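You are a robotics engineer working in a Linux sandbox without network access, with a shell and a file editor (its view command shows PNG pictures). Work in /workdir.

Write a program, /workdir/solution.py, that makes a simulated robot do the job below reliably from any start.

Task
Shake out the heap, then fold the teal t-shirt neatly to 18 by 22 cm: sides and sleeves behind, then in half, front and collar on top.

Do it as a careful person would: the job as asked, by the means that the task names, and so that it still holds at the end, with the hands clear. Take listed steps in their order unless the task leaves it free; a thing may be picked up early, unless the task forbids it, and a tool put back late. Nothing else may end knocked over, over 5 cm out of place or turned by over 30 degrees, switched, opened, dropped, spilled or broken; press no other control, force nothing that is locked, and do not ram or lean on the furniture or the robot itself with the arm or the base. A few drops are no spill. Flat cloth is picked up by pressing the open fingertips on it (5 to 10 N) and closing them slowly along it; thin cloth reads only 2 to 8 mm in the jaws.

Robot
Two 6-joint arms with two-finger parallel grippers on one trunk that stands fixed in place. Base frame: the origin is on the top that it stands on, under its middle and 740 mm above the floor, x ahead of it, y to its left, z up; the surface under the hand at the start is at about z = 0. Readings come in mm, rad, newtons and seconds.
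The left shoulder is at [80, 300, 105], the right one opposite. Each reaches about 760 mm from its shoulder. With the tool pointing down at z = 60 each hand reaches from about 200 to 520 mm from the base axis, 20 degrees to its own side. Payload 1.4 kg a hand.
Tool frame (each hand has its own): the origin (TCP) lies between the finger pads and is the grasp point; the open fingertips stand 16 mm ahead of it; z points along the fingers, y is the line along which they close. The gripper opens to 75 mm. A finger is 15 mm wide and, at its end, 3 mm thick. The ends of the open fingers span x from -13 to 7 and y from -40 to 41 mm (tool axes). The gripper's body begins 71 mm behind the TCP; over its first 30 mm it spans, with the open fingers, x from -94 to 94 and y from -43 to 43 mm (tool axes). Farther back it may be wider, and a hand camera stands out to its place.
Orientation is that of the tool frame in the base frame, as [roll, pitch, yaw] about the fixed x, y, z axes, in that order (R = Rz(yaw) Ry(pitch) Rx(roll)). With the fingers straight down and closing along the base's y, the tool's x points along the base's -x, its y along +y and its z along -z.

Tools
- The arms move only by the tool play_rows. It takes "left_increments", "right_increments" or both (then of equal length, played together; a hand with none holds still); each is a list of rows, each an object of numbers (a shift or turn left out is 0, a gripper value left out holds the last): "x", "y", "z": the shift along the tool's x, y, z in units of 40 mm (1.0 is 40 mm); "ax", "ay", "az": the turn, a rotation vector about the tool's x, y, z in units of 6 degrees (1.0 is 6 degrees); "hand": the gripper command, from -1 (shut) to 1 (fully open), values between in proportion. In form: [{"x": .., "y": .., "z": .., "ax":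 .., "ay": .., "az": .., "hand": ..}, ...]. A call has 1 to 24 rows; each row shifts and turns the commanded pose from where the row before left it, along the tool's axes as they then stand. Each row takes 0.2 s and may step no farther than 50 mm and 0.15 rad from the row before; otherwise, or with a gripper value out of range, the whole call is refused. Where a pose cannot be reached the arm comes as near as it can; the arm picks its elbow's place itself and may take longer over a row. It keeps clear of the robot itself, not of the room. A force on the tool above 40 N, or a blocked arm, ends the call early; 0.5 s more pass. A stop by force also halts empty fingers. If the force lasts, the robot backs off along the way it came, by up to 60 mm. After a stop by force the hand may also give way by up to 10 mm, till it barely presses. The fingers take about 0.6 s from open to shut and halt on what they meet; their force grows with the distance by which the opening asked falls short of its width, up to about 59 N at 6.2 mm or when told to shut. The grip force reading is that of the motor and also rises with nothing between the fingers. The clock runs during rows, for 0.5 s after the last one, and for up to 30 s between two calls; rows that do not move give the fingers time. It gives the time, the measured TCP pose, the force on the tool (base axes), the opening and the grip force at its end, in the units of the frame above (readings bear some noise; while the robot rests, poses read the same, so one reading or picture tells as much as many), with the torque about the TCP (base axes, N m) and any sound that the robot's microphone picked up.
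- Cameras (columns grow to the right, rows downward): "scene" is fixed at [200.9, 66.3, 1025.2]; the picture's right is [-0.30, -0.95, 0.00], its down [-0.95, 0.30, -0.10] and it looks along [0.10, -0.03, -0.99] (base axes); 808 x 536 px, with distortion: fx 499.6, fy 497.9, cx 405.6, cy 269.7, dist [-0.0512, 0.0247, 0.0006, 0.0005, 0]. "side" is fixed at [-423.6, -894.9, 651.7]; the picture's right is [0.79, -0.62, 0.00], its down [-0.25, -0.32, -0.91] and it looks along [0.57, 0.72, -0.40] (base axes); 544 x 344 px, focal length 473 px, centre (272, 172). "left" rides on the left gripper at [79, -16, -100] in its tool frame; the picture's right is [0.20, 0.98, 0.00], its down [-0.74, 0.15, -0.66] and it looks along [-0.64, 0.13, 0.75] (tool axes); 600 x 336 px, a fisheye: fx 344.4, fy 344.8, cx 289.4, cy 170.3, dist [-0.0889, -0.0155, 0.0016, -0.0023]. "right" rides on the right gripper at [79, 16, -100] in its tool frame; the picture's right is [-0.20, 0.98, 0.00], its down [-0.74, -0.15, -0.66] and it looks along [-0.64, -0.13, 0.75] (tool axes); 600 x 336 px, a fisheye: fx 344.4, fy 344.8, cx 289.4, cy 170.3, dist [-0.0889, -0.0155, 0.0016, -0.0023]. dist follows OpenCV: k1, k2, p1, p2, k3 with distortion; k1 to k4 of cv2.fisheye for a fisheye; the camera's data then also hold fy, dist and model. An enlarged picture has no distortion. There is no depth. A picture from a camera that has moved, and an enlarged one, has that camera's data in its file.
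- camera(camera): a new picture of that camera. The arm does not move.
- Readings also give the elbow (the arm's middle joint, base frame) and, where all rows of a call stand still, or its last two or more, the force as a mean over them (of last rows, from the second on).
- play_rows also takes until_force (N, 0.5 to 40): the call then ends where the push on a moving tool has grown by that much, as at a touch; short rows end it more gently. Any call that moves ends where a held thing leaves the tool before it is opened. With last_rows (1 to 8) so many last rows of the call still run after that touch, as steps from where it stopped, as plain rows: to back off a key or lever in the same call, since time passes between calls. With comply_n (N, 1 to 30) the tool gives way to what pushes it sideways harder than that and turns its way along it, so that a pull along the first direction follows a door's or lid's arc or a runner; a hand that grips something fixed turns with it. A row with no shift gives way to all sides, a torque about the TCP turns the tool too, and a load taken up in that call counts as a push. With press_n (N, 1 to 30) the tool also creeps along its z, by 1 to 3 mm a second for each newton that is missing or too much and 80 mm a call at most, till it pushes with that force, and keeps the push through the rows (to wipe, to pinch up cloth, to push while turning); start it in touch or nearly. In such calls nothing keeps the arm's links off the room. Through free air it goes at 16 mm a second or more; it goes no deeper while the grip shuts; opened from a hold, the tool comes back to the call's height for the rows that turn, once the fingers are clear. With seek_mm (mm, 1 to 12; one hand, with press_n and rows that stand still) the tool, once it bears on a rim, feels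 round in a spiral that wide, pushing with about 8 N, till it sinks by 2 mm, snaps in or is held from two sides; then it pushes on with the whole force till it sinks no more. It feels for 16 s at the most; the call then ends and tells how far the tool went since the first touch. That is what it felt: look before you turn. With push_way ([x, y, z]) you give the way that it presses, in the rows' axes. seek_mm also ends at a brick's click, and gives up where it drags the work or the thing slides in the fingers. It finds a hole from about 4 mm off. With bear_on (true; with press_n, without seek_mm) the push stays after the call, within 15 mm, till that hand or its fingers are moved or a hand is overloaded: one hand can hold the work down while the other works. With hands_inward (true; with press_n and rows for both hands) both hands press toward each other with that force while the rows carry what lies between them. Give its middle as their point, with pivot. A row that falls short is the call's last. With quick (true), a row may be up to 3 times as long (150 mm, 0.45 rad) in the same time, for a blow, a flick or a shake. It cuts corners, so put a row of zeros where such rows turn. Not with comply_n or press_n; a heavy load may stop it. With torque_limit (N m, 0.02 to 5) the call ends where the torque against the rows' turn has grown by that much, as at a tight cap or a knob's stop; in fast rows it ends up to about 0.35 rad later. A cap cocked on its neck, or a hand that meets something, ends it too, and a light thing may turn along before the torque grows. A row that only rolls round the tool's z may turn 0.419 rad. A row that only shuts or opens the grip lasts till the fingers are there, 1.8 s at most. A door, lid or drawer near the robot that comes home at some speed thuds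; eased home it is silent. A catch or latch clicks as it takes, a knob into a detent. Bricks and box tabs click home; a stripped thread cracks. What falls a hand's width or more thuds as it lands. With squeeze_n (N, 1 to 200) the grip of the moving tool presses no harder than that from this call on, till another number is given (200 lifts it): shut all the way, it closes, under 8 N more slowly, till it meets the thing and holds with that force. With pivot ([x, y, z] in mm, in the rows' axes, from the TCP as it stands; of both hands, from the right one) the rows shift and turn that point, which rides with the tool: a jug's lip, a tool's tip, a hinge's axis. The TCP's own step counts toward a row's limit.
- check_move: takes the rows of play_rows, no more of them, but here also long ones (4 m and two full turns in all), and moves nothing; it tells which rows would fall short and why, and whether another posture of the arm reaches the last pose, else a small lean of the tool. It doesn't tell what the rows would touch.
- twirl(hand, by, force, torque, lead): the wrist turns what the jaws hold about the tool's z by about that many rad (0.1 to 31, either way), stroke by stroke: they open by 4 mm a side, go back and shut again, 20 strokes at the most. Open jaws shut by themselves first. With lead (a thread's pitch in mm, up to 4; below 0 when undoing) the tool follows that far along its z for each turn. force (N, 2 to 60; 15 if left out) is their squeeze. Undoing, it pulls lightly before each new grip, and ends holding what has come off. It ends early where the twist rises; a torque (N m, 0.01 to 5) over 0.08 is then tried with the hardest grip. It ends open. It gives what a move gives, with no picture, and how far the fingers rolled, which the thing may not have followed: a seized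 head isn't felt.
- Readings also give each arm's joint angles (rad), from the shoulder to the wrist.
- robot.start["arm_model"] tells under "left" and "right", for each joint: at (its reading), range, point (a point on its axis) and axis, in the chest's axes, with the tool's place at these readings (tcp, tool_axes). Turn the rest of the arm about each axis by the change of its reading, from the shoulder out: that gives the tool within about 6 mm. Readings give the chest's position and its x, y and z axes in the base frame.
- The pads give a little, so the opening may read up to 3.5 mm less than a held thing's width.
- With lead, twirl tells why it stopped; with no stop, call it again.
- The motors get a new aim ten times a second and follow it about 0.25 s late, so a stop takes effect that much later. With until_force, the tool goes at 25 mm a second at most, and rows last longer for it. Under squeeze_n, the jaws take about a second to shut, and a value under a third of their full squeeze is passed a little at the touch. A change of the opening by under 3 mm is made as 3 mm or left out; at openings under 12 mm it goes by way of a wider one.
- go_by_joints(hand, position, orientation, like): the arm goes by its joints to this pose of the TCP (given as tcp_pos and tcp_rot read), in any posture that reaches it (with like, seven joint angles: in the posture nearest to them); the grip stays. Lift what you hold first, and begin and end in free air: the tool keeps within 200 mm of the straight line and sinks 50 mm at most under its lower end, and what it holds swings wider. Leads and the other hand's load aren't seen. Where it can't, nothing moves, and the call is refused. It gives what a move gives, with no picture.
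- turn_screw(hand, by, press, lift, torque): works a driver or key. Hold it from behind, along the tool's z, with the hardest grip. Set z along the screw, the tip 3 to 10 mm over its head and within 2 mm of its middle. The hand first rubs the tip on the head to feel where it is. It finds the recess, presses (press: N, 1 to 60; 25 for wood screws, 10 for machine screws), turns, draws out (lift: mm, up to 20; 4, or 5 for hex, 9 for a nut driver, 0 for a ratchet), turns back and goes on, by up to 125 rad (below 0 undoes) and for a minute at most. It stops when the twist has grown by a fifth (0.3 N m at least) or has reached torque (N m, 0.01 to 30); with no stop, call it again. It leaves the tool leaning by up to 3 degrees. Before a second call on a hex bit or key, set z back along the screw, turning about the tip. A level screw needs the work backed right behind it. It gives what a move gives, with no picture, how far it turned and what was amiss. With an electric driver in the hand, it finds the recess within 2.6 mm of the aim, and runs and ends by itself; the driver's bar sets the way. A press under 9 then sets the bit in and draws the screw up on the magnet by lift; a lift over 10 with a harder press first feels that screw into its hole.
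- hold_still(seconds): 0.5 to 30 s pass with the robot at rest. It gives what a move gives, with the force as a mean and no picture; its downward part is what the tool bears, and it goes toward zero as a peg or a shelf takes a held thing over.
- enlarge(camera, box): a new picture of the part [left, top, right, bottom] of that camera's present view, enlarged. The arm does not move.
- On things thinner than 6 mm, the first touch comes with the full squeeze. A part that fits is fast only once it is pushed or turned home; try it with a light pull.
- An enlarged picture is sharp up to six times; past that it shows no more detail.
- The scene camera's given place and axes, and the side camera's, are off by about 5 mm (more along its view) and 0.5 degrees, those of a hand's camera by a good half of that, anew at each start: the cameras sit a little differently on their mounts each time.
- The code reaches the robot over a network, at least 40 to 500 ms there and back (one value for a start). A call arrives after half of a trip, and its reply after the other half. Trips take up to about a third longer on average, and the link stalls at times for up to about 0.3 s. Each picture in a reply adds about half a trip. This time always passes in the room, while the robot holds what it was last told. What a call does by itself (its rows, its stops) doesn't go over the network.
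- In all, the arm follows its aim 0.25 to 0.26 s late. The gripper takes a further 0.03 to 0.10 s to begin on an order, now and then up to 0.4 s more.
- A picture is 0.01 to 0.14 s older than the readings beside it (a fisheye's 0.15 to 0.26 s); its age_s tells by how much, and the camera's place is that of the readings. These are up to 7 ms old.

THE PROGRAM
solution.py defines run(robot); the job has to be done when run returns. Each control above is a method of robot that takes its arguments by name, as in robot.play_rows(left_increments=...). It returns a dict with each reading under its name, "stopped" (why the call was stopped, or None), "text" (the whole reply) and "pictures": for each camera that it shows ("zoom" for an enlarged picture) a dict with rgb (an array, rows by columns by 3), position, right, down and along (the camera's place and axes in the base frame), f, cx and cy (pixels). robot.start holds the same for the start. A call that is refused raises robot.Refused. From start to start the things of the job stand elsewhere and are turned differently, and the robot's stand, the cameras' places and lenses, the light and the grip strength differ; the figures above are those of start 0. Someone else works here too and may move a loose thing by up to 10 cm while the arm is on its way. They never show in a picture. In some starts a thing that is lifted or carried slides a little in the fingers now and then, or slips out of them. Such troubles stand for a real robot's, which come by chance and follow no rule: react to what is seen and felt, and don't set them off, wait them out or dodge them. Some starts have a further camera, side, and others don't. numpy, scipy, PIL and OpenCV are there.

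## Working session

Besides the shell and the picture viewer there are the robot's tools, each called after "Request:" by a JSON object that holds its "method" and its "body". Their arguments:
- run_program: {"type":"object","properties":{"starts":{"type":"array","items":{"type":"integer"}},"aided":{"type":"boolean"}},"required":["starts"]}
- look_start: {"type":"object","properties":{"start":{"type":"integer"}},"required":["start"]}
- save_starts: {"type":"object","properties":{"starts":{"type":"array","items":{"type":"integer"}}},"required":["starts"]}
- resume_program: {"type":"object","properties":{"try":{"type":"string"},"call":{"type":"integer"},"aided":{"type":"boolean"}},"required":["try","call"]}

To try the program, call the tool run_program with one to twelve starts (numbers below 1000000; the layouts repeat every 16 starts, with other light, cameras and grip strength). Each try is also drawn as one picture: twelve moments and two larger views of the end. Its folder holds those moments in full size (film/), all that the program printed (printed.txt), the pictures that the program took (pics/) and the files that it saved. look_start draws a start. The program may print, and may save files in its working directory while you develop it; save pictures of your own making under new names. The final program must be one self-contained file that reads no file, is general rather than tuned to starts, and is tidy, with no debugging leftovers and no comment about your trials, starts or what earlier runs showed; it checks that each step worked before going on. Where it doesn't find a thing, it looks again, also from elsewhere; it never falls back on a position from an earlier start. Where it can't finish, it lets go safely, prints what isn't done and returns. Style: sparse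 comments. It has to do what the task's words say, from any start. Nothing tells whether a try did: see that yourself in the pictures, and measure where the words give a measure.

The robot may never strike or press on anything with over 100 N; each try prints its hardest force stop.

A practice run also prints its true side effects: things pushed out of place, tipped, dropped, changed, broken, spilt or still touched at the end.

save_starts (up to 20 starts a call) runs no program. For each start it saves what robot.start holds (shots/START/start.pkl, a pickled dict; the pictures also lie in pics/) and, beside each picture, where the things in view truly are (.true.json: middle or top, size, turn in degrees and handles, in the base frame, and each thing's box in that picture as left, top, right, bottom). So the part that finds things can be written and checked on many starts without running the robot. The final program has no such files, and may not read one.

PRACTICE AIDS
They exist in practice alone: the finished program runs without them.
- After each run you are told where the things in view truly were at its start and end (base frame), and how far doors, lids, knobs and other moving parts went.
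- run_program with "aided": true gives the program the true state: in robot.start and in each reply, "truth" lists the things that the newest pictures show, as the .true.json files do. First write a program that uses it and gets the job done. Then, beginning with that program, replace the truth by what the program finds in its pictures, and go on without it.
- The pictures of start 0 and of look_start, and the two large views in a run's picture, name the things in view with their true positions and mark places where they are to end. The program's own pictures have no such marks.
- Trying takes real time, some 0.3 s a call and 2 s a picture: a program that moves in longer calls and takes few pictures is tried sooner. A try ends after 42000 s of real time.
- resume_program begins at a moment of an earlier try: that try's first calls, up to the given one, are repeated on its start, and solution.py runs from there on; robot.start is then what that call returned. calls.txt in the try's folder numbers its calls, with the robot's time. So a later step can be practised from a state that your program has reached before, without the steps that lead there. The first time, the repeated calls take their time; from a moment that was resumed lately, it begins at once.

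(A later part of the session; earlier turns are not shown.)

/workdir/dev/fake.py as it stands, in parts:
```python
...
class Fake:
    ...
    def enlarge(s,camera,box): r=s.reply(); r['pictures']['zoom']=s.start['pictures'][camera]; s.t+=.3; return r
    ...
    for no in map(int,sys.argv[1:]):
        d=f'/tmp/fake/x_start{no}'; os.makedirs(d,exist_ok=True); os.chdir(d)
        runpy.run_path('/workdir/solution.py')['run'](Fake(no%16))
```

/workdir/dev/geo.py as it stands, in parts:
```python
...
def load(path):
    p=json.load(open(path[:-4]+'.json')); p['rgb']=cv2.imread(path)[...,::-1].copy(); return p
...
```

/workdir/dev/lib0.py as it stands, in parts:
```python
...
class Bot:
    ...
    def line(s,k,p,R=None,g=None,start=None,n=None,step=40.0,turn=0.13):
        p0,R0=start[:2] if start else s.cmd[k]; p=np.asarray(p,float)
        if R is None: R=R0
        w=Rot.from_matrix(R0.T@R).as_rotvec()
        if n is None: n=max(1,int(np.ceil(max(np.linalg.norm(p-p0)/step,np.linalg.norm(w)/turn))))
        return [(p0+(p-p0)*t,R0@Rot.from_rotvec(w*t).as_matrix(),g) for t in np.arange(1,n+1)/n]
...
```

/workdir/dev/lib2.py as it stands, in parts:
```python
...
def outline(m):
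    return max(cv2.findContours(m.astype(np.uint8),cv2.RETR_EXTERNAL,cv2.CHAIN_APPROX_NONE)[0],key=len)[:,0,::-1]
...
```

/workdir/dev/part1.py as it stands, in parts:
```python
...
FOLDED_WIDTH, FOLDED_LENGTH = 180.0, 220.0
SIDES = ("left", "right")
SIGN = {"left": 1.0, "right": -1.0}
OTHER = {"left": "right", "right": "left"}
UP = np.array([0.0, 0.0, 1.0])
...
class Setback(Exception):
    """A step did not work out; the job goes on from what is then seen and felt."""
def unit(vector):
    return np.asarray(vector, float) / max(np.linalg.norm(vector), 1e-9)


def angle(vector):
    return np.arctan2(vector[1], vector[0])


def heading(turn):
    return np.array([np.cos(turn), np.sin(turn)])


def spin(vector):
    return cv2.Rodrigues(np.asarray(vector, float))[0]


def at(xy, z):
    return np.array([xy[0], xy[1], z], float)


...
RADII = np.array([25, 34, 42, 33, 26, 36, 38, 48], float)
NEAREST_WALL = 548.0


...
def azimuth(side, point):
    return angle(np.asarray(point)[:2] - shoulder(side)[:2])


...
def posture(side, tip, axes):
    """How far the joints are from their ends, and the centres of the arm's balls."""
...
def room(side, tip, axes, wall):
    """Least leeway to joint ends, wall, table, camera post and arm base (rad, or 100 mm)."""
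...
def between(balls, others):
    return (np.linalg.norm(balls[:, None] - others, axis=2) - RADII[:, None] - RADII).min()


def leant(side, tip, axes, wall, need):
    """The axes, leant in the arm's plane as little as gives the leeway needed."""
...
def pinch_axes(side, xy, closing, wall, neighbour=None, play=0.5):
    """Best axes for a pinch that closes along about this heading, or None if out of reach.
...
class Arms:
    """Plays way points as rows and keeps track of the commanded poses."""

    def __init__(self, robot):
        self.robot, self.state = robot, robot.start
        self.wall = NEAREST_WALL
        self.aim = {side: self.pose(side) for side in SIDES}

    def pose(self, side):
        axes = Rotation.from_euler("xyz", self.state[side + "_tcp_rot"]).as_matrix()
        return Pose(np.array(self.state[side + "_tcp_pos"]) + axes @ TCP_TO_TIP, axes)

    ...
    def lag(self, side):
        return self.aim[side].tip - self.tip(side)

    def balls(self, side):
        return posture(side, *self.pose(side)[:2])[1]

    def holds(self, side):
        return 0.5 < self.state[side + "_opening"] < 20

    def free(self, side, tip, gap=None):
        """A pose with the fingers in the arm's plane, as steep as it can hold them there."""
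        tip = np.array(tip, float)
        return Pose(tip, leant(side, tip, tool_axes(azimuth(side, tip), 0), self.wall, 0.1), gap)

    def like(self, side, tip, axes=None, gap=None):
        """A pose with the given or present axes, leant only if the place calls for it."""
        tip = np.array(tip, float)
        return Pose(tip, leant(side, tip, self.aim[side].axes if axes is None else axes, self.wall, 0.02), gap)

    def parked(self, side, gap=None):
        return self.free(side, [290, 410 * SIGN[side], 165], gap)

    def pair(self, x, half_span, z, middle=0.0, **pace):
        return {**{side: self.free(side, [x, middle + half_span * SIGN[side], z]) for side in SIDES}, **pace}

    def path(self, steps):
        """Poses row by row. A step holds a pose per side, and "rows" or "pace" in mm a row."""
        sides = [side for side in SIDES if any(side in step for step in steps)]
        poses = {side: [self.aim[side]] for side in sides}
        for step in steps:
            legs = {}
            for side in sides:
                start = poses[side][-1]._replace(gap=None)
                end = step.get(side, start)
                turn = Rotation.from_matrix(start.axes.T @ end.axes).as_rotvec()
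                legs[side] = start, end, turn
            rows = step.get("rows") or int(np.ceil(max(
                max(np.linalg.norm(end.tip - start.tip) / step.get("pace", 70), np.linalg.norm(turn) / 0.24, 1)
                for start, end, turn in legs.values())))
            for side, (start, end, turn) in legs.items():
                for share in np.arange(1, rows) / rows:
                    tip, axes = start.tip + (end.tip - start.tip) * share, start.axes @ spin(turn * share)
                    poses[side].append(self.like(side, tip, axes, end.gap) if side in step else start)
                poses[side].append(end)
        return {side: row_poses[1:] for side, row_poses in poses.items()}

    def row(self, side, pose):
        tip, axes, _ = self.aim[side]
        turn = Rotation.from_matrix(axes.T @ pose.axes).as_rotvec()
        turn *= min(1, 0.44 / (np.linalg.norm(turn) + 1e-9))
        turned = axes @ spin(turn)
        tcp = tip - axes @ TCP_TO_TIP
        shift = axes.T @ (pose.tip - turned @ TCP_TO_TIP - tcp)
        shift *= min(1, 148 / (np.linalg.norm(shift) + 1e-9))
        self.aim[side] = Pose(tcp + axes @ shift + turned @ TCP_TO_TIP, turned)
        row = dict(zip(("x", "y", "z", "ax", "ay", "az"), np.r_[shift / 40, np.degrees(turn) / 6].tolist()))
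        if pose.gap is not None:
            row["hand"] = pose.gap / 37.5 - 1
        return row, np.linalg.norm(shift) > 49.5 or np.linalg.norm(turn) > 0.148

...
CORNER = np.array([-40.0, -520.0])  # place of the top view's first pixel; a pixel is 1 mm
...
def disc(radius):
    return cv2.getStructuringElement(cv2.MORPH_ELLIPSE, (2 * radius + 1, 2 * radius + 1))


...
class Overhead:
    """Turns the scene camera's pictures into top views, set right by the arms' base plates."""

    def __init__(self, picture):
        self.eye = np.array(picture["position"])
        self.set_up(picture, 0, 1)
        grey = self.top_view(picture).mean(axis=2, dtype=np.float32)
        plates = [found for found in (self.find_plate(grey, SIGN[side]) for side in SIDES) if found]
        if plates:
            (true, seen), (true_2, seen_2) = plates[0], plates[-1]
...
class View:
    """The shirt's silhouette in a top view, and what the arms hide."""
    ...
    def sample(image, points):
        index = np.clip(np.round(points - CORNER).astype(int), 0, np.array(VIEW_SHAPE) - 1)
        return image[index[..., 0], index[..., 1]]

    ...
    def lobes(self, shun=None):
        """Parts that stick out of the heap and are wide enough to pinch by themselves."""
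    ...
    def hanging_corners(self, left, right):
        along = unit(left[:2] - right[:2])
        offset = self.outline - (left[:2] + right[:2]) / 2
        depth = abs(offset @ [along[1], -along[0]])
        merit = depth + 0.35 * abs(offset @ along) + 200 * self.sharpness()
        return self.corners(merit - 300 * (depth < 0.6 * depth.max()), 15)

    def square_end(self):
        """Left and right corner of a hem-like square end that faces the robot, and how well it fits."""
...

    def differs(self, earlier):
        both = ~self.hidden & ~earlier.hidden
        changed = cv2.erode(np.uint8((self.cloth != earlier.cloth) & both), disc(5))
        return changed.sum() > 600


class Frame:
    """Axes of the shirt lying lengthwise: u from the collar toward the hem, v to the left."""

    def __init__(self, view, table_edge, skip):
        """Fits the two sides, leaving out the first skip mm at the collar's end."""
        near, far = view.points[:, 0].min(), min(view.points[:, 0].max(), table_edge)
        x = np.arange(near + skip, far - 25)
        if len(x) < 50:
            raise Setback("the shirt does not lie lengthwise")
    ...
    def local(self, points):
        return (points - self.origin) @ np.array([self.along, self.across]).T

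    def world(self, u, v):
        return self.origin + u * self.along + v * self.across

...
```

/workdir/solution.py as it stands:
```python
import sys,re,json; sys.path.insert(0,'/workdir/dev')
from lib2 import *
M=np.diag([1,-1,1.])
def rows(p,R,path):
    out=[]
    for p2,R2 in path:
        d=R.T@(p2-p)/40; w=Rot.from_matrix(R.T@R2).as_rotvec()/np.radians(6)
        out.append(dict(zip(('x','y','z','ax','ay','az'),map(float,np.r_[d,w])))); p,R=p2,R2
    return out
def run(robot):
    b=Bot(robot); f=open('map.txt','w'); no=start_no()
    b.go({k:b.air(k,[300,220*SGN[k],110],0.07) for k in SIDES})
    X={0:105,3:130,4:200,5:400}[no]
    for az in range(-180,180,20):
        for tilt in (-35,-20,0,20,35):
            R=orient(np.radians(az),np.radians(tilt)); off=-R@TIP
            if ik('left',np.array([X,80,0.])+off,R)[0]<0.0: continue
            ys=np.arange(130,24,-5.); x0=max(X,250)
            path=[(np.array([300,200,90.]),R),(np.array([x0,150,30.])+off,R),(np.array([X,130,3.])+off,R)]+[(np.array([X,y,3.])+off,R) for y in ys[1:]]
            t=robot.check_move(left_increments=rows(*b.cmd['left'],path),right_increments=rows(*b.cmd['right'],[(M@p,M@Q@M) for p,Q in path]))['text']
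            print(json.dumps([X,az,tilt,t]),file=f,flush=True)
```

View /workdir/dev/m.png

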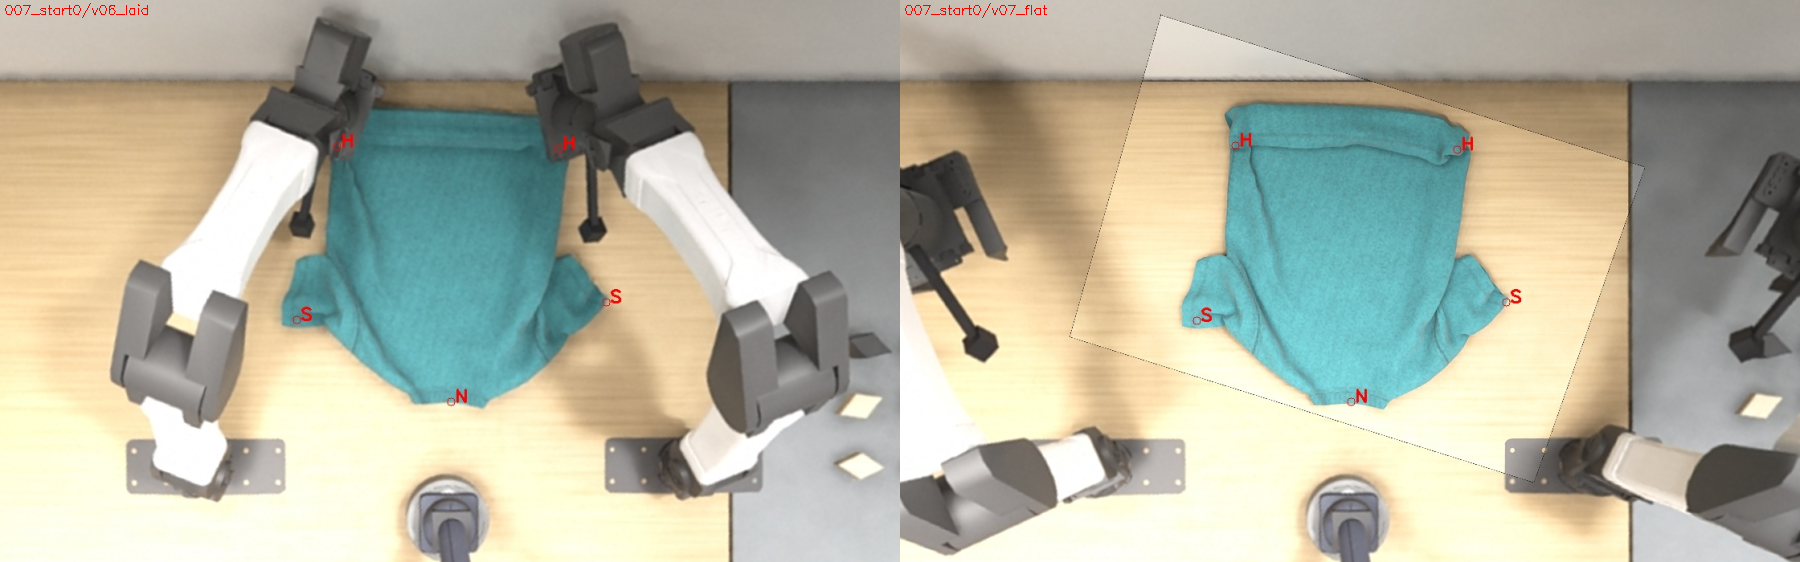

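```bash
cd /workdir; python3 - <<'E'
s=open('dev/part1.py').read()
old=s[s.index("    def path(self, steps):"):s.index("    def row(self, side, pose):")]
new='''    def path(self, steps):
        """Poses row by row. A step holds a pose per side, and "rows" or "pace" in mm a row."""
        sides = [side for side in SIDES if any(side in step for step in steps)]
        poses = {side: [self.aim[side]] for side in sides}
        for step in steps:
            legs, rows = {}, 1
            for side in sides:
                start = poses[side][-1]._replace(gap=None)
                end = step.get(side, start)
                # Turns are taken relative to the arm's plane, so the wrist never goes the long way round.
                first, last = (spin(-UP * azimuth(side, pose.tip)) @ pose.axes for pose in (start, end))
                legs[side] = start, end, first, turn_between(first, last)
                turn = max(np.linalg.norm(legs[side][3]), np.linalg.norm(turn_between(start.axes, end.axes)))
                rows = max(rows, np.linalg.norm(end.tip - start.tip) / step.get("pace", 70), turn / 0.24)
            rows = step.get("rows") or int(np.ceil(rows))
            for side, (start, end, first, turn) in legs.items():
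                for share in np.arange(1, rows) / rows:
                    tip = start.tip + (end.tip - start.tip) * share
                    axes = spin(UP * azimuth(side, tip)) @ first @ spin(turn * share)
                    poses[side].append(self.like(side, tip, axes, end.gap) if side in step else start)
                poses[side].append(end)
        return {side: row_poses[1:] for side, row_poses in poses.items()}

'''
s=s.replace(old,new)
s=s.replace("turn = Rotation.from_matrix(axes.T @ pose.axes).as_rotvec()","turn = turn_between(axes, pose.axes)")
s=s.replace('''def at(xy, z):''','''def turn_between(axes, other):
    return Rotation.from_matrix(axes.T @ other).as_rotvec()


def at(xy, z):''')
old=s[s.index("    def differs(self, earlier):"):s.index("class Frame:")]
new='''    def extreme(self, near, radius, way):
        """The outline's point farthest along a way within a circle, or the circle's centre."""
        points = self.outline[np.hypot(*(self.outline - near).T) < radius]
        if not len(points):
            return near
        return points[points @ way > (points @ way).max() - 1.5].mean(axis=0)

    def differs(self, earlier):
        return cv2.erode(np.uint8((self.cloth > earlier.cloth) & ~earlier.hidden), disc(5)).sum() > 400


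'''
s=s.replace(old,new)
s=s.replace("NEAREST_WALL = 548.0\n","")
s=s.replace('''    def __init__(self, robot):
        self.robot, self.state = robot, robot.start
        self.wall = NEAREST_WALL
''','''    def __init__(self, robot, wall):
        self.robot, self.state, self.wall = robot, robot.start, wall
''')
open('dev/part1.py','w').write(s)
E
cat > dev/part2.py <<'E'


# ---------------------------------------------------------------- the job

class Job:
    def __init__(self, robot):
        self.robot = robot
        self.overhead = Overhead(robot.start["pictures"]["scene"])
        self.edge = self.overhead.table_edge
        # An edge that the hands overhang at rest has no wall behind it.
        self.arms = Arms(robot, self.edge if self.edge > 480 else 620)
        self.shunned, self.wrong_side_up, self.regrips = None, False, 0

    def look(self):
        return View(self.overhead, self.robot.camera(camera="scene")["pictures"]["scene"], self.arms)

    def survey(self):
        """A view with the hands out of the way, and elsewhere if the shirt is not seen then."""
        arms = self.arms
        if any(np.linalg.norm(arms.aim[side].tip - arms.parked(side).tip) > 20 for side in SIDES):
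            arms.move(*self.retreat(SIDES))
        view = self.look()
        if len(view.points) < 12000:
            arms.move(arms.pair(380, 200, 300))
            view = max(view, self.look(), key=lambda seen: len(seen.points))
        if len(view.points) < 4000:
            raise Setback("the shirt is not to be seen")
        return view

    def opening(self, sides, gap=60):
        return {side: self.arms.aim[side]._replace(gap=gap) for side in sides}

    def retreat(self, sides):
        """Steps that take open hands up from the cloth and park them."""
        arms = self.arms
        rise = {side: arms.like(side, at(arms.aim[side].tip, max(arms.aim[side].tip[2], 110))) for side in sides}
        return dict(rise, pace=50), {side: arms.parked(side, 75) for side in sides}

    def let_go(self, *sides):
        self.arms.move(self.opening(sides), *self.retreat(sides))

    def axes_for(self, targets, play=0.5):
        """Pinch axes per hand for targets of place and closing heading; None where out of reach."""
        found = {}
        for side, (place, closing) in targets.items():
            def neighbour(balls):
                if len(targets) == 1:
                    return self.arms.balls(OTHER[side])
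                apart = at(targets[OTHER[side]][0] - place, 0)
                return balls + np.outer(1 - 2 * (balls - at(place, 0)) @ apart / (apart @ apart), apart)
            found[side] = pinch_axes(side, place, closing, self.arms.wall, neighbour, play)
            if found[side] is None or place[0] > self.edge - 12:
                return None
        return found

    def pinch(self, targets, gap=40, seen=None, play=0.5):
        """Presses open fingertips on the cloth and shuts them; seen is checked again on arrival."""
        arms, axes = self.arms, self.axes_for(targets, play)
        if axes is None:
            raise Setback("the place to pinch is out of reach")

        def down_to(z, **pace):
            return dict({side: arms.like(side, at(targets[side][0], z), axes[side]) for side in targets}, **pace)

        steps = [{side: arms.like(side, at(targets[side][0], 100), axes[side], gap) for side in targets}]
        if seen is not None:
            arms.move(steps.pop())
            if self.look().differs(seen):
                raise Setback("the shirt has been moved")
        arms.move(*steps, down_to(22, pace=50), down_to(-5, rows=2))
        short = {side: 6.5 + arms.lag(side)[2] for side in targets if arms.lag(side)[2] > -4.5}
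        if short:
            arms.move({side: arms.aim[side]._replace(tip=arms.aim[side].tip - UP * short[side]) for side in short})
        arms.move(self.opening(targets, 0), holding=targets)

    def shake(self, top):
        low = {side: pose._replace(tip=pose.tip - 110 * UP) for side, pose in top.items()}
        return [dict(low, rows=1), dict(top, rows=1)] * 2 + [{"rows": 1}]

    # ---- shaking out

    def shake_out(self):
        """Goes from hold to hold until the shirt lies flat, face down, its collar toward the robot."""
        for _ in range(24):
            holding = [side for side in SIDES if self.arms.holds(side)]
            try:
                if not holding:
                    self.take_hold()
                elif len(holding) == 1:
                    self.take_tail(holding[0])
                elif self.spread():
                    return
            except Setback as trouble:
                print("setback:", trouble)
                self.free_empty_hands()
        raise Setback("the shirt could not be spread out")

    def free_empty_hands(self):
        empty = [side for side in SIDES if not self.arms.holds(side)]
        if empty:
            self.let_go(*empty)

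    def take_hold(self):
        view = self.survey()
        corners, fit = view.square_end()
        if fit > 0.87 and not self.wrong_side_up:
            across = unit(corners["left"] - corners["right"])
            outward = {side: unit([-across[1], across[0]] + SIGN[side] * across) for side in SIDES}
            targets = {side: (view.extreme(corners[side], 45, way) - 20 * way, angle(way) + np.pi / 2)
                       for side, way in outward.items()}
            if self.axes_for(targets):
                return self.pinch(targets, seen=view)
        for lobe in view.lobes(self.shunned):
            sides = ("right", "left")
            if self.wrong_side_up:
                # A corner taken by the opposite hand turns the shirt about.
                sides = ["right" if lobe[0][1] > view.points[:, 1].mean() else "left"]
            for side in sides:
                if self.axes_for({side: lobe}):
                    self.pinch({side: lobe}, 50, view)
                    self.wrong_side_up = False
                    return
        self.wrong_side_up = False
        raise Setback("no corner of the shirt is within reach")

    def take_tail(self, side):
        """Hangs the shirt from one hand, draws it out on the table and pinches its far end."""
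        arms, other, sign = self.arms, OTHER[side], SIGN[side]
        x, y, z = arms.aim[side].tip

        def to(*tip, **pace):
            return {side: arms.free(side, tip), **pace}

        top = to(260, -200 * sign, 540)
        arms.move(to(max(x, 200), 0.8 * y, max(z, 170)), to(260, -40 * sign, 380), top, *self.shake(top),
                  {"rows": 1}, holding=[side])
        arms.move(to(260, -200 * sign, 480, pace=60), to(270, 60 * sign, 270, pace=60),
                  to(280, 310 * sign, 95, pace=60), holding=[side])
        self.regrips, self.shunned = 0, None
        view = self.look()
        tail = view.tail(arms.tip(side)) if len(view.points) else None
        if tail is None or not self.axes_for({other: tail}):
            arms.move(to(280, 100 * sign, 50))
            self.shunned = arms.tip(side)
            return self.let_go(side)
        self.pinch({other: tail}, 45)
        if np.linalg.norm(arms.tip(side) - arms.tip(other)) < 350:
            self.let_go(side)

    def stretch(self, x, z):
        """Lifts the shirt with both hands and parts them until it is taut; gives half their span."""
        arms = self.arms
        half = min(np.linalg.norm(arms.tip("left") - arms.tip("right")) / 2, 210)
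        rise = {side: arms.free(side, [max(tip[0], 230), tip[1], max(tip[2], 130)])
                for side, (tip, _, _) in arms.aim.items()}
        arms.move(rise, arms.pair(max(x, 300), half - 15, 280), arms.pair(x, half + 5, z), holding=SIDES)
        while arms.lag("left")[1] - arms.lag("right")[1] < 18 and half < 245:
            half += 16
            arms.move(arms.pair(x, half + 5, z), holding=SIDES)
        return (arms.tip("left")[1] - arms.tip("right")[1]) / 2

    def spread(self):
        """Shakes the shirt between both hands and lays it down; True once it lies ready to fold."""
        arms = self.arms
        half = self.stretch(245, 470)
        if 110 < half < 147 and self.lay_by_hem(half + 7):
            return True
        if not arms.holds("left"):
            return False
        half += 7
        end = min(arms.wall - 65, self.edge + 40, 490)
        arms.move(*self.shake(arms.pair(245, half, 470)), arms.pair(245, half, 390, rows=2),
                  arms.pair(285, half, 310, rows=2), arms.pair(end, half, 60, pace=50), holding=SIDES)
        view = self.look()
        self.regrips += 1
        if view.square_end()[1] > 0.87 and self.regrips < 6:
            self.set_down(SIDES)
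            return False
        for corner in view.hanging_corners(arms.tip("left"), arms.tip("right")) if self.regrips < 4 else ():
            side = "left" if corner[0][1] > 0 else "right"
            if self.axes_for({side: corner}):
                arms.move(self.opening([side]), self.retreat([side])[0])
                self.pinch({side: corner})
                return False
        self.set_down(["left"])
        return False

    def set_down(self, sides):
        """Lets go where the cloth cannot slide off the table."""
        arms = self.arms
        if max(arms.aim[side].tip[0] for side in SIDES) > self.edge - 45:
            arms.move({side: arms.free(side, [self.edge - 50, arms.aim[side].tip[1], 60]) for side in SIDES})
        self.let_go(*sides)

    def lay_by_hem(self, half):
        arms = self.arms
        end = min(arms.wall - 32, 535)
        x_shake, x_back, rows = V["lay"]
        top = arms.pair(x_shake, half, 480)
        arms.move(dict(top, rows=3), *self.shake(top), arms.pair(x_back, half, 460, rows=rows),
                  arms.pair(x_back + 15, half, 400, rows=1), arms.pair(x_back + 65, half, 330, pace=50),
                  arms.pair(end - 45, half, 75, pace=50), arms.pair(end, half, 22, pace=35), holding=SIDES)
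        view = self.look()
        print("laid", view.points[:, 0].min(), arms.tip("left"), view.print_area)
        return True

    # ---- folding

    def arc(self, side, frame, u, start, end, height, rest, axes=None):
        """Steps that carry a held edge over, from one distance beside the middle line to another."""
        arms, first = self.arms, self.arms.aim[side].axes
        turn = turn_between(first, first if axes is None else axes)
        count = max(5, int(abs(start - end) / 28))
        steps = []
        for share in np.arange(1, count + 1) / count:
            v = start + (end - start) * (1 - np.cos(np.pi * share)) / 2
            z = rest * share + height * np.sin(np.pi * share)
            steps.append({side: arms.like(side, at(frame.world(u, v * SIGN[side]), z), first @ spin(turn * share))})
        return steps

    def fold_sleeves(self):
        arms, view = self.arms, self.survey()
        frame = Frame(view, self.edge, 230)
        print("frame", frame.origin, frame.along, frame.width, frame.uneven, frame.length)
        targets = {}
        for side in SIDES:
            way = unit(SIGN[side] * frame.across - 0.35 * frame.along)
            tip = view.extreme(frame.world(120, 200 * SIGN[side]), 90, way)
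            inward = view.inward(tip)
            targets[side] = tip + 18 * inward, angle(inward) + np.pi / 2
        self.pinch(targets, seen=view)
        u = 108
        half = np.linalg.norm(arms.tip("left") - arms.tip("right")) / 2 + 5
        while half < 240:
            half += 10
            arms.move({side: arms.like(side, at(frame.world(u, half * SIGN[side]), 25)) for side in SIDES},
                      holding=SIDES)
            if (arms.lag("left") - arms.lag("right"))[:2] @ frame.across > 13:
                break
        half = np.linalg.norm(arms.tip("left") - arms.tip("right")) / 2
        print("sleeves", half)
        self.look()
        arms.move({side: arms.like(side, at(frame.world(u, half * SIGN[side]), 12)) for side in SIDES})
        for side in SIDES:
            reach = half - FOLDED_WIDTH / 2
            arms.move(*self.arc(side, frame, u, half, FOLDED_WIDTH - half + 10, 0.72 * reach, 20), holding=[side])
            self.let_go(side)
            self.look()
        return frame

    def fold_flap(self, side, frame):
        arms, view, sign = self.arms, self.survey(), SIGN[side]
        u = min(frame.length - V["from_hem"], frame.local(np.array([min(arms.wall - 75, self.edge - 25), 0]))[0])
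        _, edge = frame.reach(view, side, u - 5, u + 5)
        print("flap", side, u, edge)
        if edge < FOLDED_WIDTH / 2 + 12:
            return

        def to(v, z, gap=None, **pace):
            return {side: arms.like(side, at(frame.world(u, v * sign), z), gap=gap), **pace}

        if V["flap"] == "across":
            gap = V["gap"]
            v = edge - gap / 2 + 3
            self.pinch({side: (frame.world(u, v * sign), angle(frame.across))}, gap, view, 0.3)
            held = v - gap / 2
            end = FOLDED_WIDTH - held + 2
            arms.move(*self.arc(side, frame, u, v, end, 22, 16), holding=[side])
            self.look()
            arms.move(self.opening([side], 24), to(end - 55, 12, pace=15))
        else:
            v = edge - 13
            self.pinch({side: (frame.world(u, v * sign), angle(frame.along))}, V["gap"], view)
            end = FOLDED_WIDTH - v + V["over"]
            arms.move(*self.arc(side, frame, u, v, end, 35, 18), holding=[side])
            self.look()
            arms.move(self.opening([side], 30))
        arms.move(*self.retreat([side]))

    def fold_hem_corners(self):
        arms = self.arms
        view = self.look()
        tips = {side: arms.tip(side) for side in SIDES}
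        x = arms.aim["left"].tip[0] - 5
        end = V["w_end"]

        def to(side, v, z, gap=None):
            return arms.free(side, [x, v * SIGN[side], z], gap)

        if V["w"] == "both":
            way = [(125, 50), (95, 70), (65, 65), (end, 40), (end, 18)]
            arms.move(*[{side: to(side, v, z) for side in SIDES} for v, z in way])
            self.look()
            arms.move(self.opening(SIDES, 30))
        else:
            for side in SIDES:
                way = [(122, 42), (100, 55), (70, 52), (end + 8, 35), (end, 18)]
                arms.move(*[{side: to(side, v, z)} for v, z in way])
                self.look()
                arms.move(self.opening([side], 24), {side: to(side, end - 35, 13), "pace": 15})
                arms.move(*self.retreat([side]))

    def fold_in_half(self):
        arms, view = self.arms, self.survey()
        frame = Frame(view, self.edge, 50)
        print("strip", frame.origin, frame.along, frame.width, frame.uneven, frame.length)
        u, v, gap = V["half_u"], 66, 36
        closing = angle(frame.along) if V["half"] == "along" else angle(frame.across)
        self.pinch({side: (frame.world(u, v * SIGN[side]), closing) for side in SIDES}, gap, view, 0.7)
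        view = self.look()
        along, across = frame.local(view.points).T
        hem = np.percentile(along[abs(across) < 60], 99.7)
        end = hem - u - (gap / 2 if V["half"] == "along" else 0)
        print("half", hem, end)

        def to(u, z, gap=None, **pace):
            return dict({side: arms.like(side, at(frame.world(u, v * SIGN[side]), z), gap=gap) for side in SIDES}, **pace)

        steps = [to(u + (end - u) * (1 - np.cos(turn)) / 2, 28 * turn / np.pi + V["half_z"] * np.sin(turn))
                 for turn in np.linspace(0, np.pi, 14)[1:]]
        arms.move(*steps, holding=SIDES)
        self.look()
        arms.move(self.opening(SIDES, 30))
        if V["half"] == "along":
            arms.move(to(end + 35, 26, pace=15))
        view = self.survey()
        print("folded", cv2.minAreaRect(np.float32(view.points)), len(view.points), view.print_area)
E
cat > dev/hook.py <<'E'


# ================================================================ development only
import os, pickle, time, sys, traceback, builtins
START = int(os.getcwd().split('_start')[-1].split('_')[0]); RUN = os.path.basename(os.getcwd()).split('_')[0]
LOG = open('log.txt', 'w'); T0 = time.time(); COUNT = [0, 0]; LIMIT = [200]
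np.set_printoptions(precision=2, suppress=True, linewidth=200)
def print(*a): builtins.print(*a, file=LOG, flush=True)
class Timeout(Exception): pass
class Spy:
    def __init__(s, robot): s.r = robot; s.start = robot.start; s.Refused = robot.Refused; s.last = robot.start
    def __getattr__(s, name):
        def call(**kw):
            s.last = getattr(s.r, name)(**kw); COUNT[1] += 1; return s.last
        return call
_move = Arms.move
def move(self, *steps, **kw):
    if self.state['clock'] > LIMIT[0]: raise Timeout()
    try: _move(self, *steps, **kw)
    finally:
        r = self.state
        odd = [l for l in r['text'].split('\n') if not l.startswith(('left_', 'right_', 'chest', 'clock', 'stops so')) and 'joints allow' not in l]
        if odd: print('   !', odd)
        print(f"#{COUNT[1]} [{r['clock']:.1f}|{time.time()-T0:.0f}] {sys._getframe(1).f_code.co_name}", ' | '.join(
            f"{k[0]} {np.round(self.tip(k)).astype(int)} e{np.round(-self.lag(k)).astype(int)} F{np.round(r[k+'_force']).astype(int)} o{r[k+'_opening']}" for k in SIDES if any(k in s for s in steps)))
Arms.move = move
_look = Job.look
def px(p): return tuple(int(v) for v in (np.asarray(p)[:2] - CORNER)[::-1])
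def save(view): cv2.imwrite(view.name + '.jpg', view.im[::-1, ::-1, ::-1][60:, 160:880])
def look(self):
    view = _look(self); r = self.robot.last; p = r['pictures']['scene']; call = COUNT[1]
    f = sys._getframe(1); tag = f.f_code.co_name
    if tag == 'pinch': return view
    if tag == 'survey': tag = f.f_back.f_code.co_name
    truth = ([t for t in r.get('truth') or [] if 'shirt' in t['name']] or [None])[0]
    rec = {'scene': p, 'truth': truth, 'read': {k: v for k, v in self.arms.state.items() if k != 'pictures'}}
    view.im = view.top.copy()
    if len(view.points) and ZOOM:
        uv = View.sample(self.overhead.lookup.transpose(2, 0, 1)[0], view.outline), View.sample(self.overhead.lookup.transpose(2, 0, 1)[1], view.outline)
        box = [max(uv[0].min() - 8, 0), max(uv[1].min() - 8, 0), min(uv[0].max() + 8, 807), min(uv[1].max() + 8, 535)]
        if tag.startswith('fold'):
            rec['zoom'] = self.robot.enlarge(camera='scene', box=[int(v) for v in box])['pictures']['zoom']
    COUNT[0] += 1; view.name = f'v{COUNT[0]:02d}_{tag}'
    pickle.dump(rec, open(view.name + '.pkl', 'wb'))
    if 'zoom' in rec: cv2.imwrite('z' + view.name[1:] + '.jpg', rec['zoom']['rgb'][..., ::-1])
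    print(f'#{call}   ', view.name, 'area', len(view.points), 'print', view.print_area, *(('open', truth['lies_open'], 'top', truth['top_z'], np.array(truth['own_corners'] + [truth['neck']]).astype(int).tolist()) if truth else ()))
    if truth:
        for q in truth['own_corners'] + [truth['neck']]: cv2.circle(view.im, px(q), 4, (255, 0, 0), 1)
    self.shown = view; save(view)
    return view
Job.look = look
_pinch = Job.pinch
def pinch(self, targets, gap=40, seen=None, play=0.5):
    axes = self.axes_for(targets, play)
    for k, (xy, c) in targets.items():
        d = axes[k][:2, 1] if axes else heading(c)
        cv2.line(self.shown.im, px(xy + gap / 2 * d), px(xy - gap / 2 * d), (255, 255, 0), 2)
        if axes: print('    pinch', k, xy, 'closing %.0f (asked %.0f)' % (np.degrees(angle(d)), np.degrees(c)), 'fingers', axes[k][:, 2])
    save(self.shown)
    return _pinch(self, targets, gap, seen, play)
Job.pinch = pinch
ZOOM = True
def run(robot):
    try: experiment(Job(Spy(robot)))
    except Exception: print(traceback.format_exc())
E
cat > dev/exp.py <<'E'
A, B = (200, 110, 5), (330, 150, 4)
V = dict(lay=A, w=None, flap='across', gap=30, from_hem=55, over=5, half='along', half_u=26, half_z=110)
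V.update({
    0: dict(),
    1: dict(lay=B, flap='along', gap=36, half='across', half_u=22),
    4: dict(lay=B, w='both', w_end=50),
    6: dict(gap=40, from_hem=80, half_z=150),
    9: dict(w='single', w_end=45, half='across', half_u=22, half_z=150),
    14: dict(lay=B, flap='along', gap=36, over=-20, from_hem=30),
    5: dict(lay=B, gap=24, from_hem=40),
    2: dict(w='single', w_end=25),
}[START])
def experiment(job):
    job.shake_out()
    if V['w']: job.fold_hem_corners()
    else: job.let_go(*SIDES)
    frame = job.fold_sleeves()
    for side in SIDES:
        try: job.fold_flap(side, frame)
        except Setback as e: print('setback', e); job.let_go(side)
    job.fold_in_half()
E
cat > dev/build.sh <<'E'
#!/bin/sh
cd /workdir; cat dev/part1.py dev/part2.py dev/hook.py ${1:-dev/exp.py} > solution.py
E
chmod +x dev/build.sh; dev/build.sh
cat > dev/fake2.py <<'E'
"""kinematic stand-in that feeds saved pictures in turn"""
import sys,os,pickle,runpy,numpy as np
sys.path.insert(0,'/workdir/dev')
from fake import Fake
class F(Fake):
    def camera(s,camera):
        f=sys._getframe(1); names=[]
        while f: names.append(f.f_code.co_name); f=f.f_back
        if 'pinch' not in names:
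            s.i+=1
        d=pickle.load(open(s.files[min(s.i,len(s.files)-1)],'rb'))
        r=s.reply(); r['pictures'][camera]=d['scene']; s.t+=.3; return r
    def reply(s):
        r=Fake.reply(s); tip={k:s.p[k]+s.R[k]@[-3,0,16] for k in s.p}
        if max(s.g.values())<5:
            most=[205,195,128,205][min(3,max(0,[0,0,0,1,1,2,2,3][min(s.i+1,7)]))] if s.i<6 else 205
            for k,sg in (('left',1),('right',-1)): r[k+'_tcp_pos'][1]-=sg*max(0,(tip['left'][1]-tip['right'][1])/2-most)
        for k in s.p: r[k+'_tcp_pos'][2]+=max(0,2-tip[k][2])
        return r
for no in map(int,sys.argv[1:]):
    d=f'/tmp/fake/x_start{no}'; os.makedirs(d,exist_ok=True); os.chdir(d)
    r=F(0); r.i=-1; import glob; r.files=sorted(glob.glob('/workdir/runs/007_start0/v*.pkl'))
    runpy.run_path('/workdir/solution.py')['run'](r); print(open('log.txt').read())
E
time python3 dev/fake2.py 0 | cut -c1-200
```

```text
#1 [1.5|0] survey l [290 410 165] e[0 0 0] F[0 0 0] o75.0 | r [ 290 -410  165] e[0 0 0] F[0 0 0] o75.0
#2    v01_take_hold area 25820 print 0 open 0.19 top 97.0 [[152, -132, 2], [178, -78, 1], [181, -18, 1], [213, -169, 1], [205, -95, 61]]
    pinch right [190.51 -19.62] closing 141 (asked -39) fingers [ 0.  0. -1.]
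#3 [3.7|1] pinch r [191 -20 100] e[0 0 0] F[0 0 0] o50.0
#5 [5.5|1] pinch r [191 -20   2] e[0 0 7] F[0 0 0] o50.0
#6 [6.4|1] pinch r [191 -20   2] e[0 0 7] F[0 0 0] o4
#7 [10.5|1] take_tail r [260 200 540] e[0 0 0] F[0 0 0] o4
#8 [13.8|1] take_tail r [ 280 -310   95] e[0 0 0] F[0 0 0] o4
#9    v02_take_tail area 43849 print 2108 open 0.19 top 97.0 [[152, -132, 2], [178, -78, 1], [181, -18, 1], [213, -169, 1], [205, -95, 61]]
    pinch left [195.84  71.65] closing 27 (asked 27) fingers [ 0. -0. -1.]
#10 [17.0|1] pinch l [196  72   2] e[0 0 7] F[0 0 0] o45.0
#11 [17.9|1] pinch l [196  72   2] e[0 0 7] F[0 0 0] o4
#12 [20.4|1] stretch l [245 205 470] e[ 0 -1  0] F[0 0 0] o4 | r [ 245 -205  470] e[0 1 0] F[0 0 0] o4
#13 [21.3|1] stretch l [245 205 470] e[  0 -17   0] F[0 0 0] o4 | r [ 245 -205  470] e[ 0 17  0] F[0 0 0] o4
#14 [25.2|1] spread l [480 205  60] e[ 0 -7  0] F[0 0 0] o4 | r [ 480 -205   60] e[0 7 0] F[0 0 0] o4
#15    v03_spread area 82518 print 0 open 0.19 top 97.0 [[152, -132, 2], [178, -78, 1], [181, -18, 1], [213, -169, 1], [205, -95, 61]]
#16 [26.6|1] spread l [480 212 110] e[0 0 0] F[0 0 0] o60.0
    pinch left [217.72  68.63] closing 51 (asked 51) fingers [ 0. -0. -1.]
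#17 [29.1|1] pinch l [218  69   2] e[0 0 7] F[0 0 0] o40.0
#18 [30.0|1] pinch l [218  69   2] e[0 0 7] F[0 0 0] o4
#19 [32.5|1] stretch l [245 195 470] e[ 0 -4  0] F[0 0 0] o4 | r [ 245 -195  470] e[0 4 0] F[0 0 0] o4
#20 [33.4|1] stretch l [245 195 470] e[  0 -20   0] F[0 0 0] o4 | r [ 245 -195  470] e[ 0 20  0] F[0 0 0] o4
#21 [37.3|1] spread l [480 195  60] e[ 0 -7  0] F[0 0 0] o4 | r [ 480 -195   60] e[0 7 0] F[0 0 0] o4
#22    v04_spread area 89162 print 541 open 0.19 top 97.0 [[152, -132, 2], [178, -78, 1], [181, -18, 1], [213, -169, 1], [205, -95, 61]]
#23 [39.7|2] let_go l [290 410 165] e[0 0 0] F[0 0 0] o75.0 | r [ 290 -410  165] e[0 0 0] F[0 0 0] o75.0
#24    v05_take_hold area 91745 print 408 open 0.19 top 97.0 [[152, -132, 2], [178, -78, 1], [181, -18, 1], [213, -169, 1], [205, -95, 61]]
    pinch left [215.69 154.68] closing 40 (asked 220) fingers [ 0. -0. -1.]
    pinch right [ 213.89 -119.  ] closing 130 (asked -50) fingers [ 0.  0. -1.]
#25 [41.9|2] pinch l [216 155 100] e[0 0 0] F[0 0 0] o40.0 | r [ 214 -119  100] e[0 0 0] F[0 0 0] o40.0
#27 [43.7|2] pinch l [216 155   2] e[0 0 7] F[0 0 0] o40.0 | r [ 214 -119    2] e[0 0 7] F[0 0 0] o40.0
#28 [44.6|2] pinch l [216 146   2] e[ 0 -9  7] F[0 0 0] o4 | r [ 214 -110    2] e[0 9 7] F[0 0 0] o4
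#29 [46.9|2] stretch l [245 128 470] e[ 0 -5  0] F[0 0 0] o4 | r [ 245 -128  470] e[0 5 0] F[0 0 0] o4
#30 [47.8|2] stretch l [245 128 470] e[  0 -21   0] F[0 0 0] o4 | r [ 245 -128  470] e[ 0 21  0] F[0 0 0] o4
#32 [54.4|2] lay_by_hem l [513 128  22] e[ 0 -7  0] F[0 0 0] o4 | r [ 513 -128   22] e[0 7 0] F[0 0 0] o4
#33    v06_lay_by_hem area 101902 print 0 open 0.19 top 97.0 [[152, -132, 2], [178, -78, 1], [181, -18, 1], [213, -169, 1], [205, -95, 61]]
laid 134.0 [513. 128.  22.] 0
#34 [57.2|2] let_go l [290 410 165] e[0 0 0] F[0 0 0] o75.0 | r [ 290 -410  165] e[0 0 0] F[0 0 0] o75.0
#35    v07_fold_sleeves area 107023 print 0 open 0.19 top 97.0 [[152, -132, 2], [178, -78, 1], [181, -18, 1], [213, -169, 1], [205, -95, 61]]
frame [139.5    9.27] [ 1.   -0.04] 292.7055944459574 3.294405554042612 369.0575573665547
    pinch left [251.89 186.42] closing 37 (asked 37) fingers [ 0. -0. -1.]
    pinch right [ 265.83 -181.63] closing 176 (asked 176) fingers [ 0.  0. -1.]
#37 [60.3|2] pinch l [252 186 100] e[0 0 0] F[0 0 0] o40.0 | r [ 266 -182  100] e[0 0 0] F[0 0 0] o40.0
#39 [62.1|2] pinch l [252 186   2] e[0 0 7] F[0 0 0] o40.0 | r [ 266 -182    2] e[0 0 7] F[0 0 0] o40.0
#40 [63.0|2] pinch l [252 186   2] e[0 0 7] F[0 0 0] o4 | r [ 266 -182    2] e[0 0 7] F[0 0 0] o4
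#41 [63.9|2] fold_sleeves l [256 203  25] e[0 0 0] F[0 0 0] o4 | r [ 238 -195   25] e[0 0 0] F[0 0 0] o4
#42 [64.8|2] fold_sleeves l [257 209  25] e[ 0 -4  0] F[0 0 0] o4 | r [ 238 -201   25] e[0 4 0] F[0 0 0] o4
#43 [65.7|2] fold_sleeves l [257 209  25] e[  0 -14   0] F[0 0 0] o4 | r [ 238 -201   25] e[ 0 14  0] F[0 0 0] o4
sleeves 205.23516022470636
#44    v08_fold_sleeves area 107023 print 0 open 0.19 top 97.0 [[152, -132, 2], [178, -78, 1], [181, -18, 1], [213, -169, 1], [205, -95, 61]]
#46 [67.2|2] fold_sleeves l [257 209  12] e[0 0 0] F[0 0 0] o4 | r [ 238 -201   12] e[0 0 0] F[0 0 0] o4
#47 [69.3|2] fold_sleeves l [247 -11  20] e[0 0 0] F[0 0 0] o4
#48 [72.0|2] let_go l [290 410 165] e[0 0 0] F[0 0 0] o75.0
#49    v09_fold_sleeves area 107023 print 0 open 0.19 top 97.0 [[152, -132, 2], [178, -78, 1], [181, -18, 1], [213, -169, 1], [205, -95, 61]]
#51 [74.7|2] fold_sleeves r [248  20  20] e[0 0 0] F[0 0 0] o4
#52 [77.8|2] let_go r [ 290 -410  165] e[0 0 0] F[0 0 0] o75.0
#53    v10_fold_sleeves area 107023 print 0 open 0.19 top 97.0 [[152, -132, 2], [178, -78, 1], [181, -18, 1], [213, -169, 1], [205, -95, 61]]
#55    v11_fold_flap area 107023 print 0 open 0.19 top 97.0 [[152, -132, 2], [178, -78, 1], [181, -18, 1], [213, -169, 1], [205, -95, 61]]
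flap left 314.0575573665547 146.14472169185336
    pinch left [459.25 129.2 ] closing 87 (asked 87) fingers [ 0.36 -0.02 -0.93]
#57 [80.7|2] pinch l [459 129 100] e[0 0 0] F[0 0 0] o30.0
#59 [82.5|2] pinch l [459 129   2] e[0 0 7] F[0 0 0] o30.0
#60 [83.4|2] pinch l [459 129   2] e[0 0 7] F[0 0 0] o4
#61 [85.1|2] fold_flap l [456  58  16] e[0 0 0] F[0 0 0] o4
#62    v12_fold_flap area 107023 print 0 open 0.19 top 97.0 [[152, -132, 2], [178, -78, 1], [181, -18, 1], [213, -169, 1], [205, -95, 61]]
#64 [87.4|2] fold_flap l [454   3  12] e[0 0 0] F[0 0 0] o24.0
#65 [89.9|2] fold_flap l [290 410 165] e[0 0 0] F[0 0 0] o75.0
#66    v13_fold_flap area 107023 print 0 open 0.19 top 97.0 [[152, -132, 2], [178, -78, 1], [181, -18, 1], [213, -169, 1], [205, -95, 61]]
flap right 314.0575573665547 151.40838104236732
    pinch right [ 446.99 -144.08] closing 87 (asked 87) fingers [ 0.36 -0.02 -0.93]
#68 [92.2|2] pinch r [ 447 -144  100] e[0 0 0] F[0 0 0] o30.0
#70 [94.0|2] pinch r [ 447 -144    2] e[0 0 7] F[0 0 0] o30.0
#71 [94.9|2] pinch r [ 447 -144    2] e[0 0 7] F[0 0 0] o4
#72 [96.6|2] fold_flap r [451 -62  16] e[0 0 0] F[0 0 0] o4
#73    v14_fold_flap area 107023 print 0 open 0.19 top 97.0 [[152, -132, 2], [178, -78, 1], [181, -18, 1], [213, -169, 1], [205, -95, 61]]
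#75 [98.9|2] fold_flap r [453  -7  12] e[0 0 0] F[0 0 0] o24.0
#76 [101.4|2] fold_flap r [ 290 -410  165] e[0 0 0] F[0 0 0] o75.0
#77    v15_fold_in_half area 107023 print 0 open 0.19 top 97.0 [[152, -132, 2], [178, -78, 1], [181, -18, 1], [213, -169, 1], [205, -95, 61]]
strip [137.79  -2.91] [1.   0.01] 292.9949990821618 86.55500091783819 371.35534645780166
    pinch left [163.41  63.24] closing 0 (asked 0) fingers [ 0.   -0.47 -0.88]
    pinch right [164.18 -68.75] closing -180 (asked 0) fingers [-0.    0.47 -0.88]
#79 [104.5|3] pinch l [163  63 100] e[0 0 0] F[0 0 0] o36.0 | r [164 -69 100] e[0 0 0] F[0 0 0] o36.0
#81 [106.3|3] pinch l [163  63   2] e[0 0 7] F[0 0 0] o36.0 | r [164 -69   2] e[0 0 7] F[0 0 0] o36.0
#82 [107.2|3] pinch l [163  63   2] e[0 0 7] F[0 0 0] o4 | r [164 -69   2] e[0 0 7] F[0 0 0] o4
#83    v16_fold_in_half area 107023 print 0 open 0.19 top 97.0 [[152, -132, 2], [178, -78, 1], [181, -18, 1], [213, -169, 1], [205, -95, 61]]
half 371.35534645780166 327.35534645780166
#85 [111.1|3] fold_in_half l [465  65  28] e[0 0 0] F[0 0 0] o4 | r [466 -67  28] e[0 0 0] F[0 0 0] o4
#86    v17_fold_in_half area 107023 print 0 open 0.19 top 97.0 [[152, -132, 2], [178, -78, 1], [181, -18, 1], [213, -169, 1], [205, -95, 61]]
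#88 [112.6|3] fold_in_half l [465  65  28] e[0 0 0] F[0 0 0] o30.0 | r [466 -67  28] e[0 0 0] F[0 0 0] o30.0
#89 [113.9|3] fold_in_half l [500  65  26] e[0 0 0] F[0 0 0] o30.0 | r [501 -67  26] e[0 0 0] F[0 0 0] o30.0
#90 [116.8|3] survey l [290 410 165] e[0 0 0] F[0 0 0] o75.0 | r [ 290 -410  165] e[0 0 0] F[0 0 0] o75.0
#91    v18_fold_in_half area 107023 print 0 open 0.19 top 97.0 [[152, -132, 2], [178, -78, 1], [181, -18, 1], [213, -169, 1], [205, -95, 61]]
folded ((324.37860107421875, -13.958663940429688), (390.9380798339844, 381.8654479980469), 76.63978576660156) 107023 0

real	0m3.235s
user	0m3.303s
sys	0m0.244s
```

```bash
cd /workdir; cat > /tmp/c.py <<'E'
import sys; sys.path.insert(0,'dev')
from part1 import *
np.set_printoptions(precision=2,suppress=True)
mirror=lambda b:b*[1,-1,1]
for closing in (0,np.pi/2):
  for x in (85,95,105,120,140):
    a=pinch_axes('left',[x,66],closing,545,mirror,0.7)
    if a is None: print(closing,x,None); continue
    s,b,q6=posture('left',at([x,66],0),a)
    out=[]
    for tip in ([x,66,100],[200,66,120],[330,66,130],[450,66,70],[480,66,28],[510,66,28]):
        tip=np.array(tip,float); c=leant('left',tip,a,545,0.02); bb=posture('left',tip,c)[1]
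        out.append('%.2f/%d/%d'%(room('left',tip,c,545),between(bb,mirror(bb)),np.degrees(np.linalg.norm(turn_between(a,c)))))
    print('%.1f'%closing,x,'closing %.0f'%np.degrees(angle(a[:,1])),a[:,2],'room %.2f'%room('left',at([x,66],0),a,545),'pair %d'%between(b,mirror(b)),'q6 %.2f'%q6,out)
for wall in (545,590):
  for closing in (0,np.pi/2):
    for x in (440,470,490,510):
        a=pinch_axes('left',[x,135],closing,wall,None,0.5 if closing==0 else 0.3)
        print(wall,'%.1f'%closing,x,None if a is None else ('closing %.0f'%np.degrees(angle(a[:,1])),a[:,2],'%.2f'%room('left',at([x,135],0),a,wall)))
E
python3 /tmp/c.py
```

```text
0.0 85 closing 0 [ 0.   -0.47 -0.88] room 0.13 pair 32 q6 0.12 ['0.19/32/0', '0.57/37/0', '0.44/37/0', '0.02/42/2', '0.06/64/13', '0.04/79/22']
0.0 95 closing 0 [ 0.   -0.47 -0.88] room 0.21 pair 33 q6 0.17 ['0.22/33/0', '0.57/37/0', '0.44/37/0', '0.02/42/2', '0.06/64/13', '0.04/79/22']
0.0 105 closing 0 [ 0.   -0.47 -0.88] room 0.25 pair 34 q6 0.21 ['0.25/34/0', '0.57/37/0', '0.44/37/0', '0.02/42/2', '0.06/64/13', '0.04/79/22']
0.0 120 closing 0 [ 0.   -0.47 -0.88] room 0.32 pair 36 q6 0.28 ['0.32/36/0', '0.57/37/0', '0.44/37/0', '0.02/42/2', '0.06/64/13', '0.04/79/22']
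0.0 140 closing 0 [ 0.   -0.47 -0.88] room 0.43 pair 37 q6 0.37 ['0.43/37/0', '0.57/37/0', '0.44/37/0', '0.02/42/2', '0.06/64/13', '0.04/79/22']
1.6 85 closing 110 [-0.44 -0.16 -0.88] room 0.15 pair 28 q6 -1.26 ['0.27/28/0', '0.03/60/0', '0.03/89/16', '0.07/95/52', '0.06/96/61', '0.02/98/80']
1.6 95 closing 110 [-0.44 -0.16 -0.88] room 0.22 pair 31 q6 -1.22 ['0.26/31/0', '0.03/60/0', '0.03/89/16', '0.07/95/52', '0.06/96/61', '0.02/98/80']
1.6 105 closing 110 [-0.44 -0.16 -0.88] room 0.27 pair 34 q6 -1.19 ['0.25/34/0', '0.03/60/0', '0.03/89/16', '0.07/95/52', '0.06/96/61', '0.02/98/80']
1.6 120 closing 110 [-0.44 -0.16 -0.88] room 0.27 pair 38 q6 -1.14 ['0.23/38/0', '0.03/60/0', '0.03/89/16', '0.07/95/52', '0.06/96/61', '0.02/98/80']
1.6 140 closing 110 [-0.34 -0.12 -0.93] room 0.38 pair 24 q6 -1.17 ['0.22/24/0', '0.08/40/0', '0.04/87/11', '0.08/93/43', '0.07/94/52', '0.02/96/68']
545 0.0 440 ('closing -14', array([-0., -0., -1.]), '0.16')
545 0.0 470 ('closing -29', array([ 0.12,  0.21, -0.97]), '0.19')
545 0.0 490 ('closing -29', array([ 0.23,  0.41, -0.88]), '0.19')
545 0.0 510 None
545 1.6 440 ('closing 90', array([ 0.36,  0.  , -0.93]), '0.34')
545 1.6 470 ('closing 90', array([ 0.47,  0.  , -0.88]), '0.28')
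545 1.6 490 ('closing 90', array([ 0.56,  0.  , -0.83]), '0.20')
545 1.6 510 None
590 0.0 440 ('closing 0', array([ 0., -0., -1.]), '0.42')
590 0.0 470 ('closing 0', array([ 0., -0., -1.]), '0.20')
590 0.0 490 ('closing -14', array([ 0.03,  0.12, -0.99]), '0.16')
590 0.0 510 ('closing -29', array([ 0.12,  0.21, -0.97]), '0.22')
590 1.6 440 ('closing 90', array([ 0.12,  0.  , -0.99]), '0.29')
590 1.6 470 ('closing 90', array([ 0.24,  0.  , -0.97]), '0.23')
590 1.6 490 ('closing 90', array([ 0.36,  0.  , -0.93]), '0.28')
590 1.6 510 ('closing 90', array([ 0.47,  0.  , -0.88]), '0.33')
```

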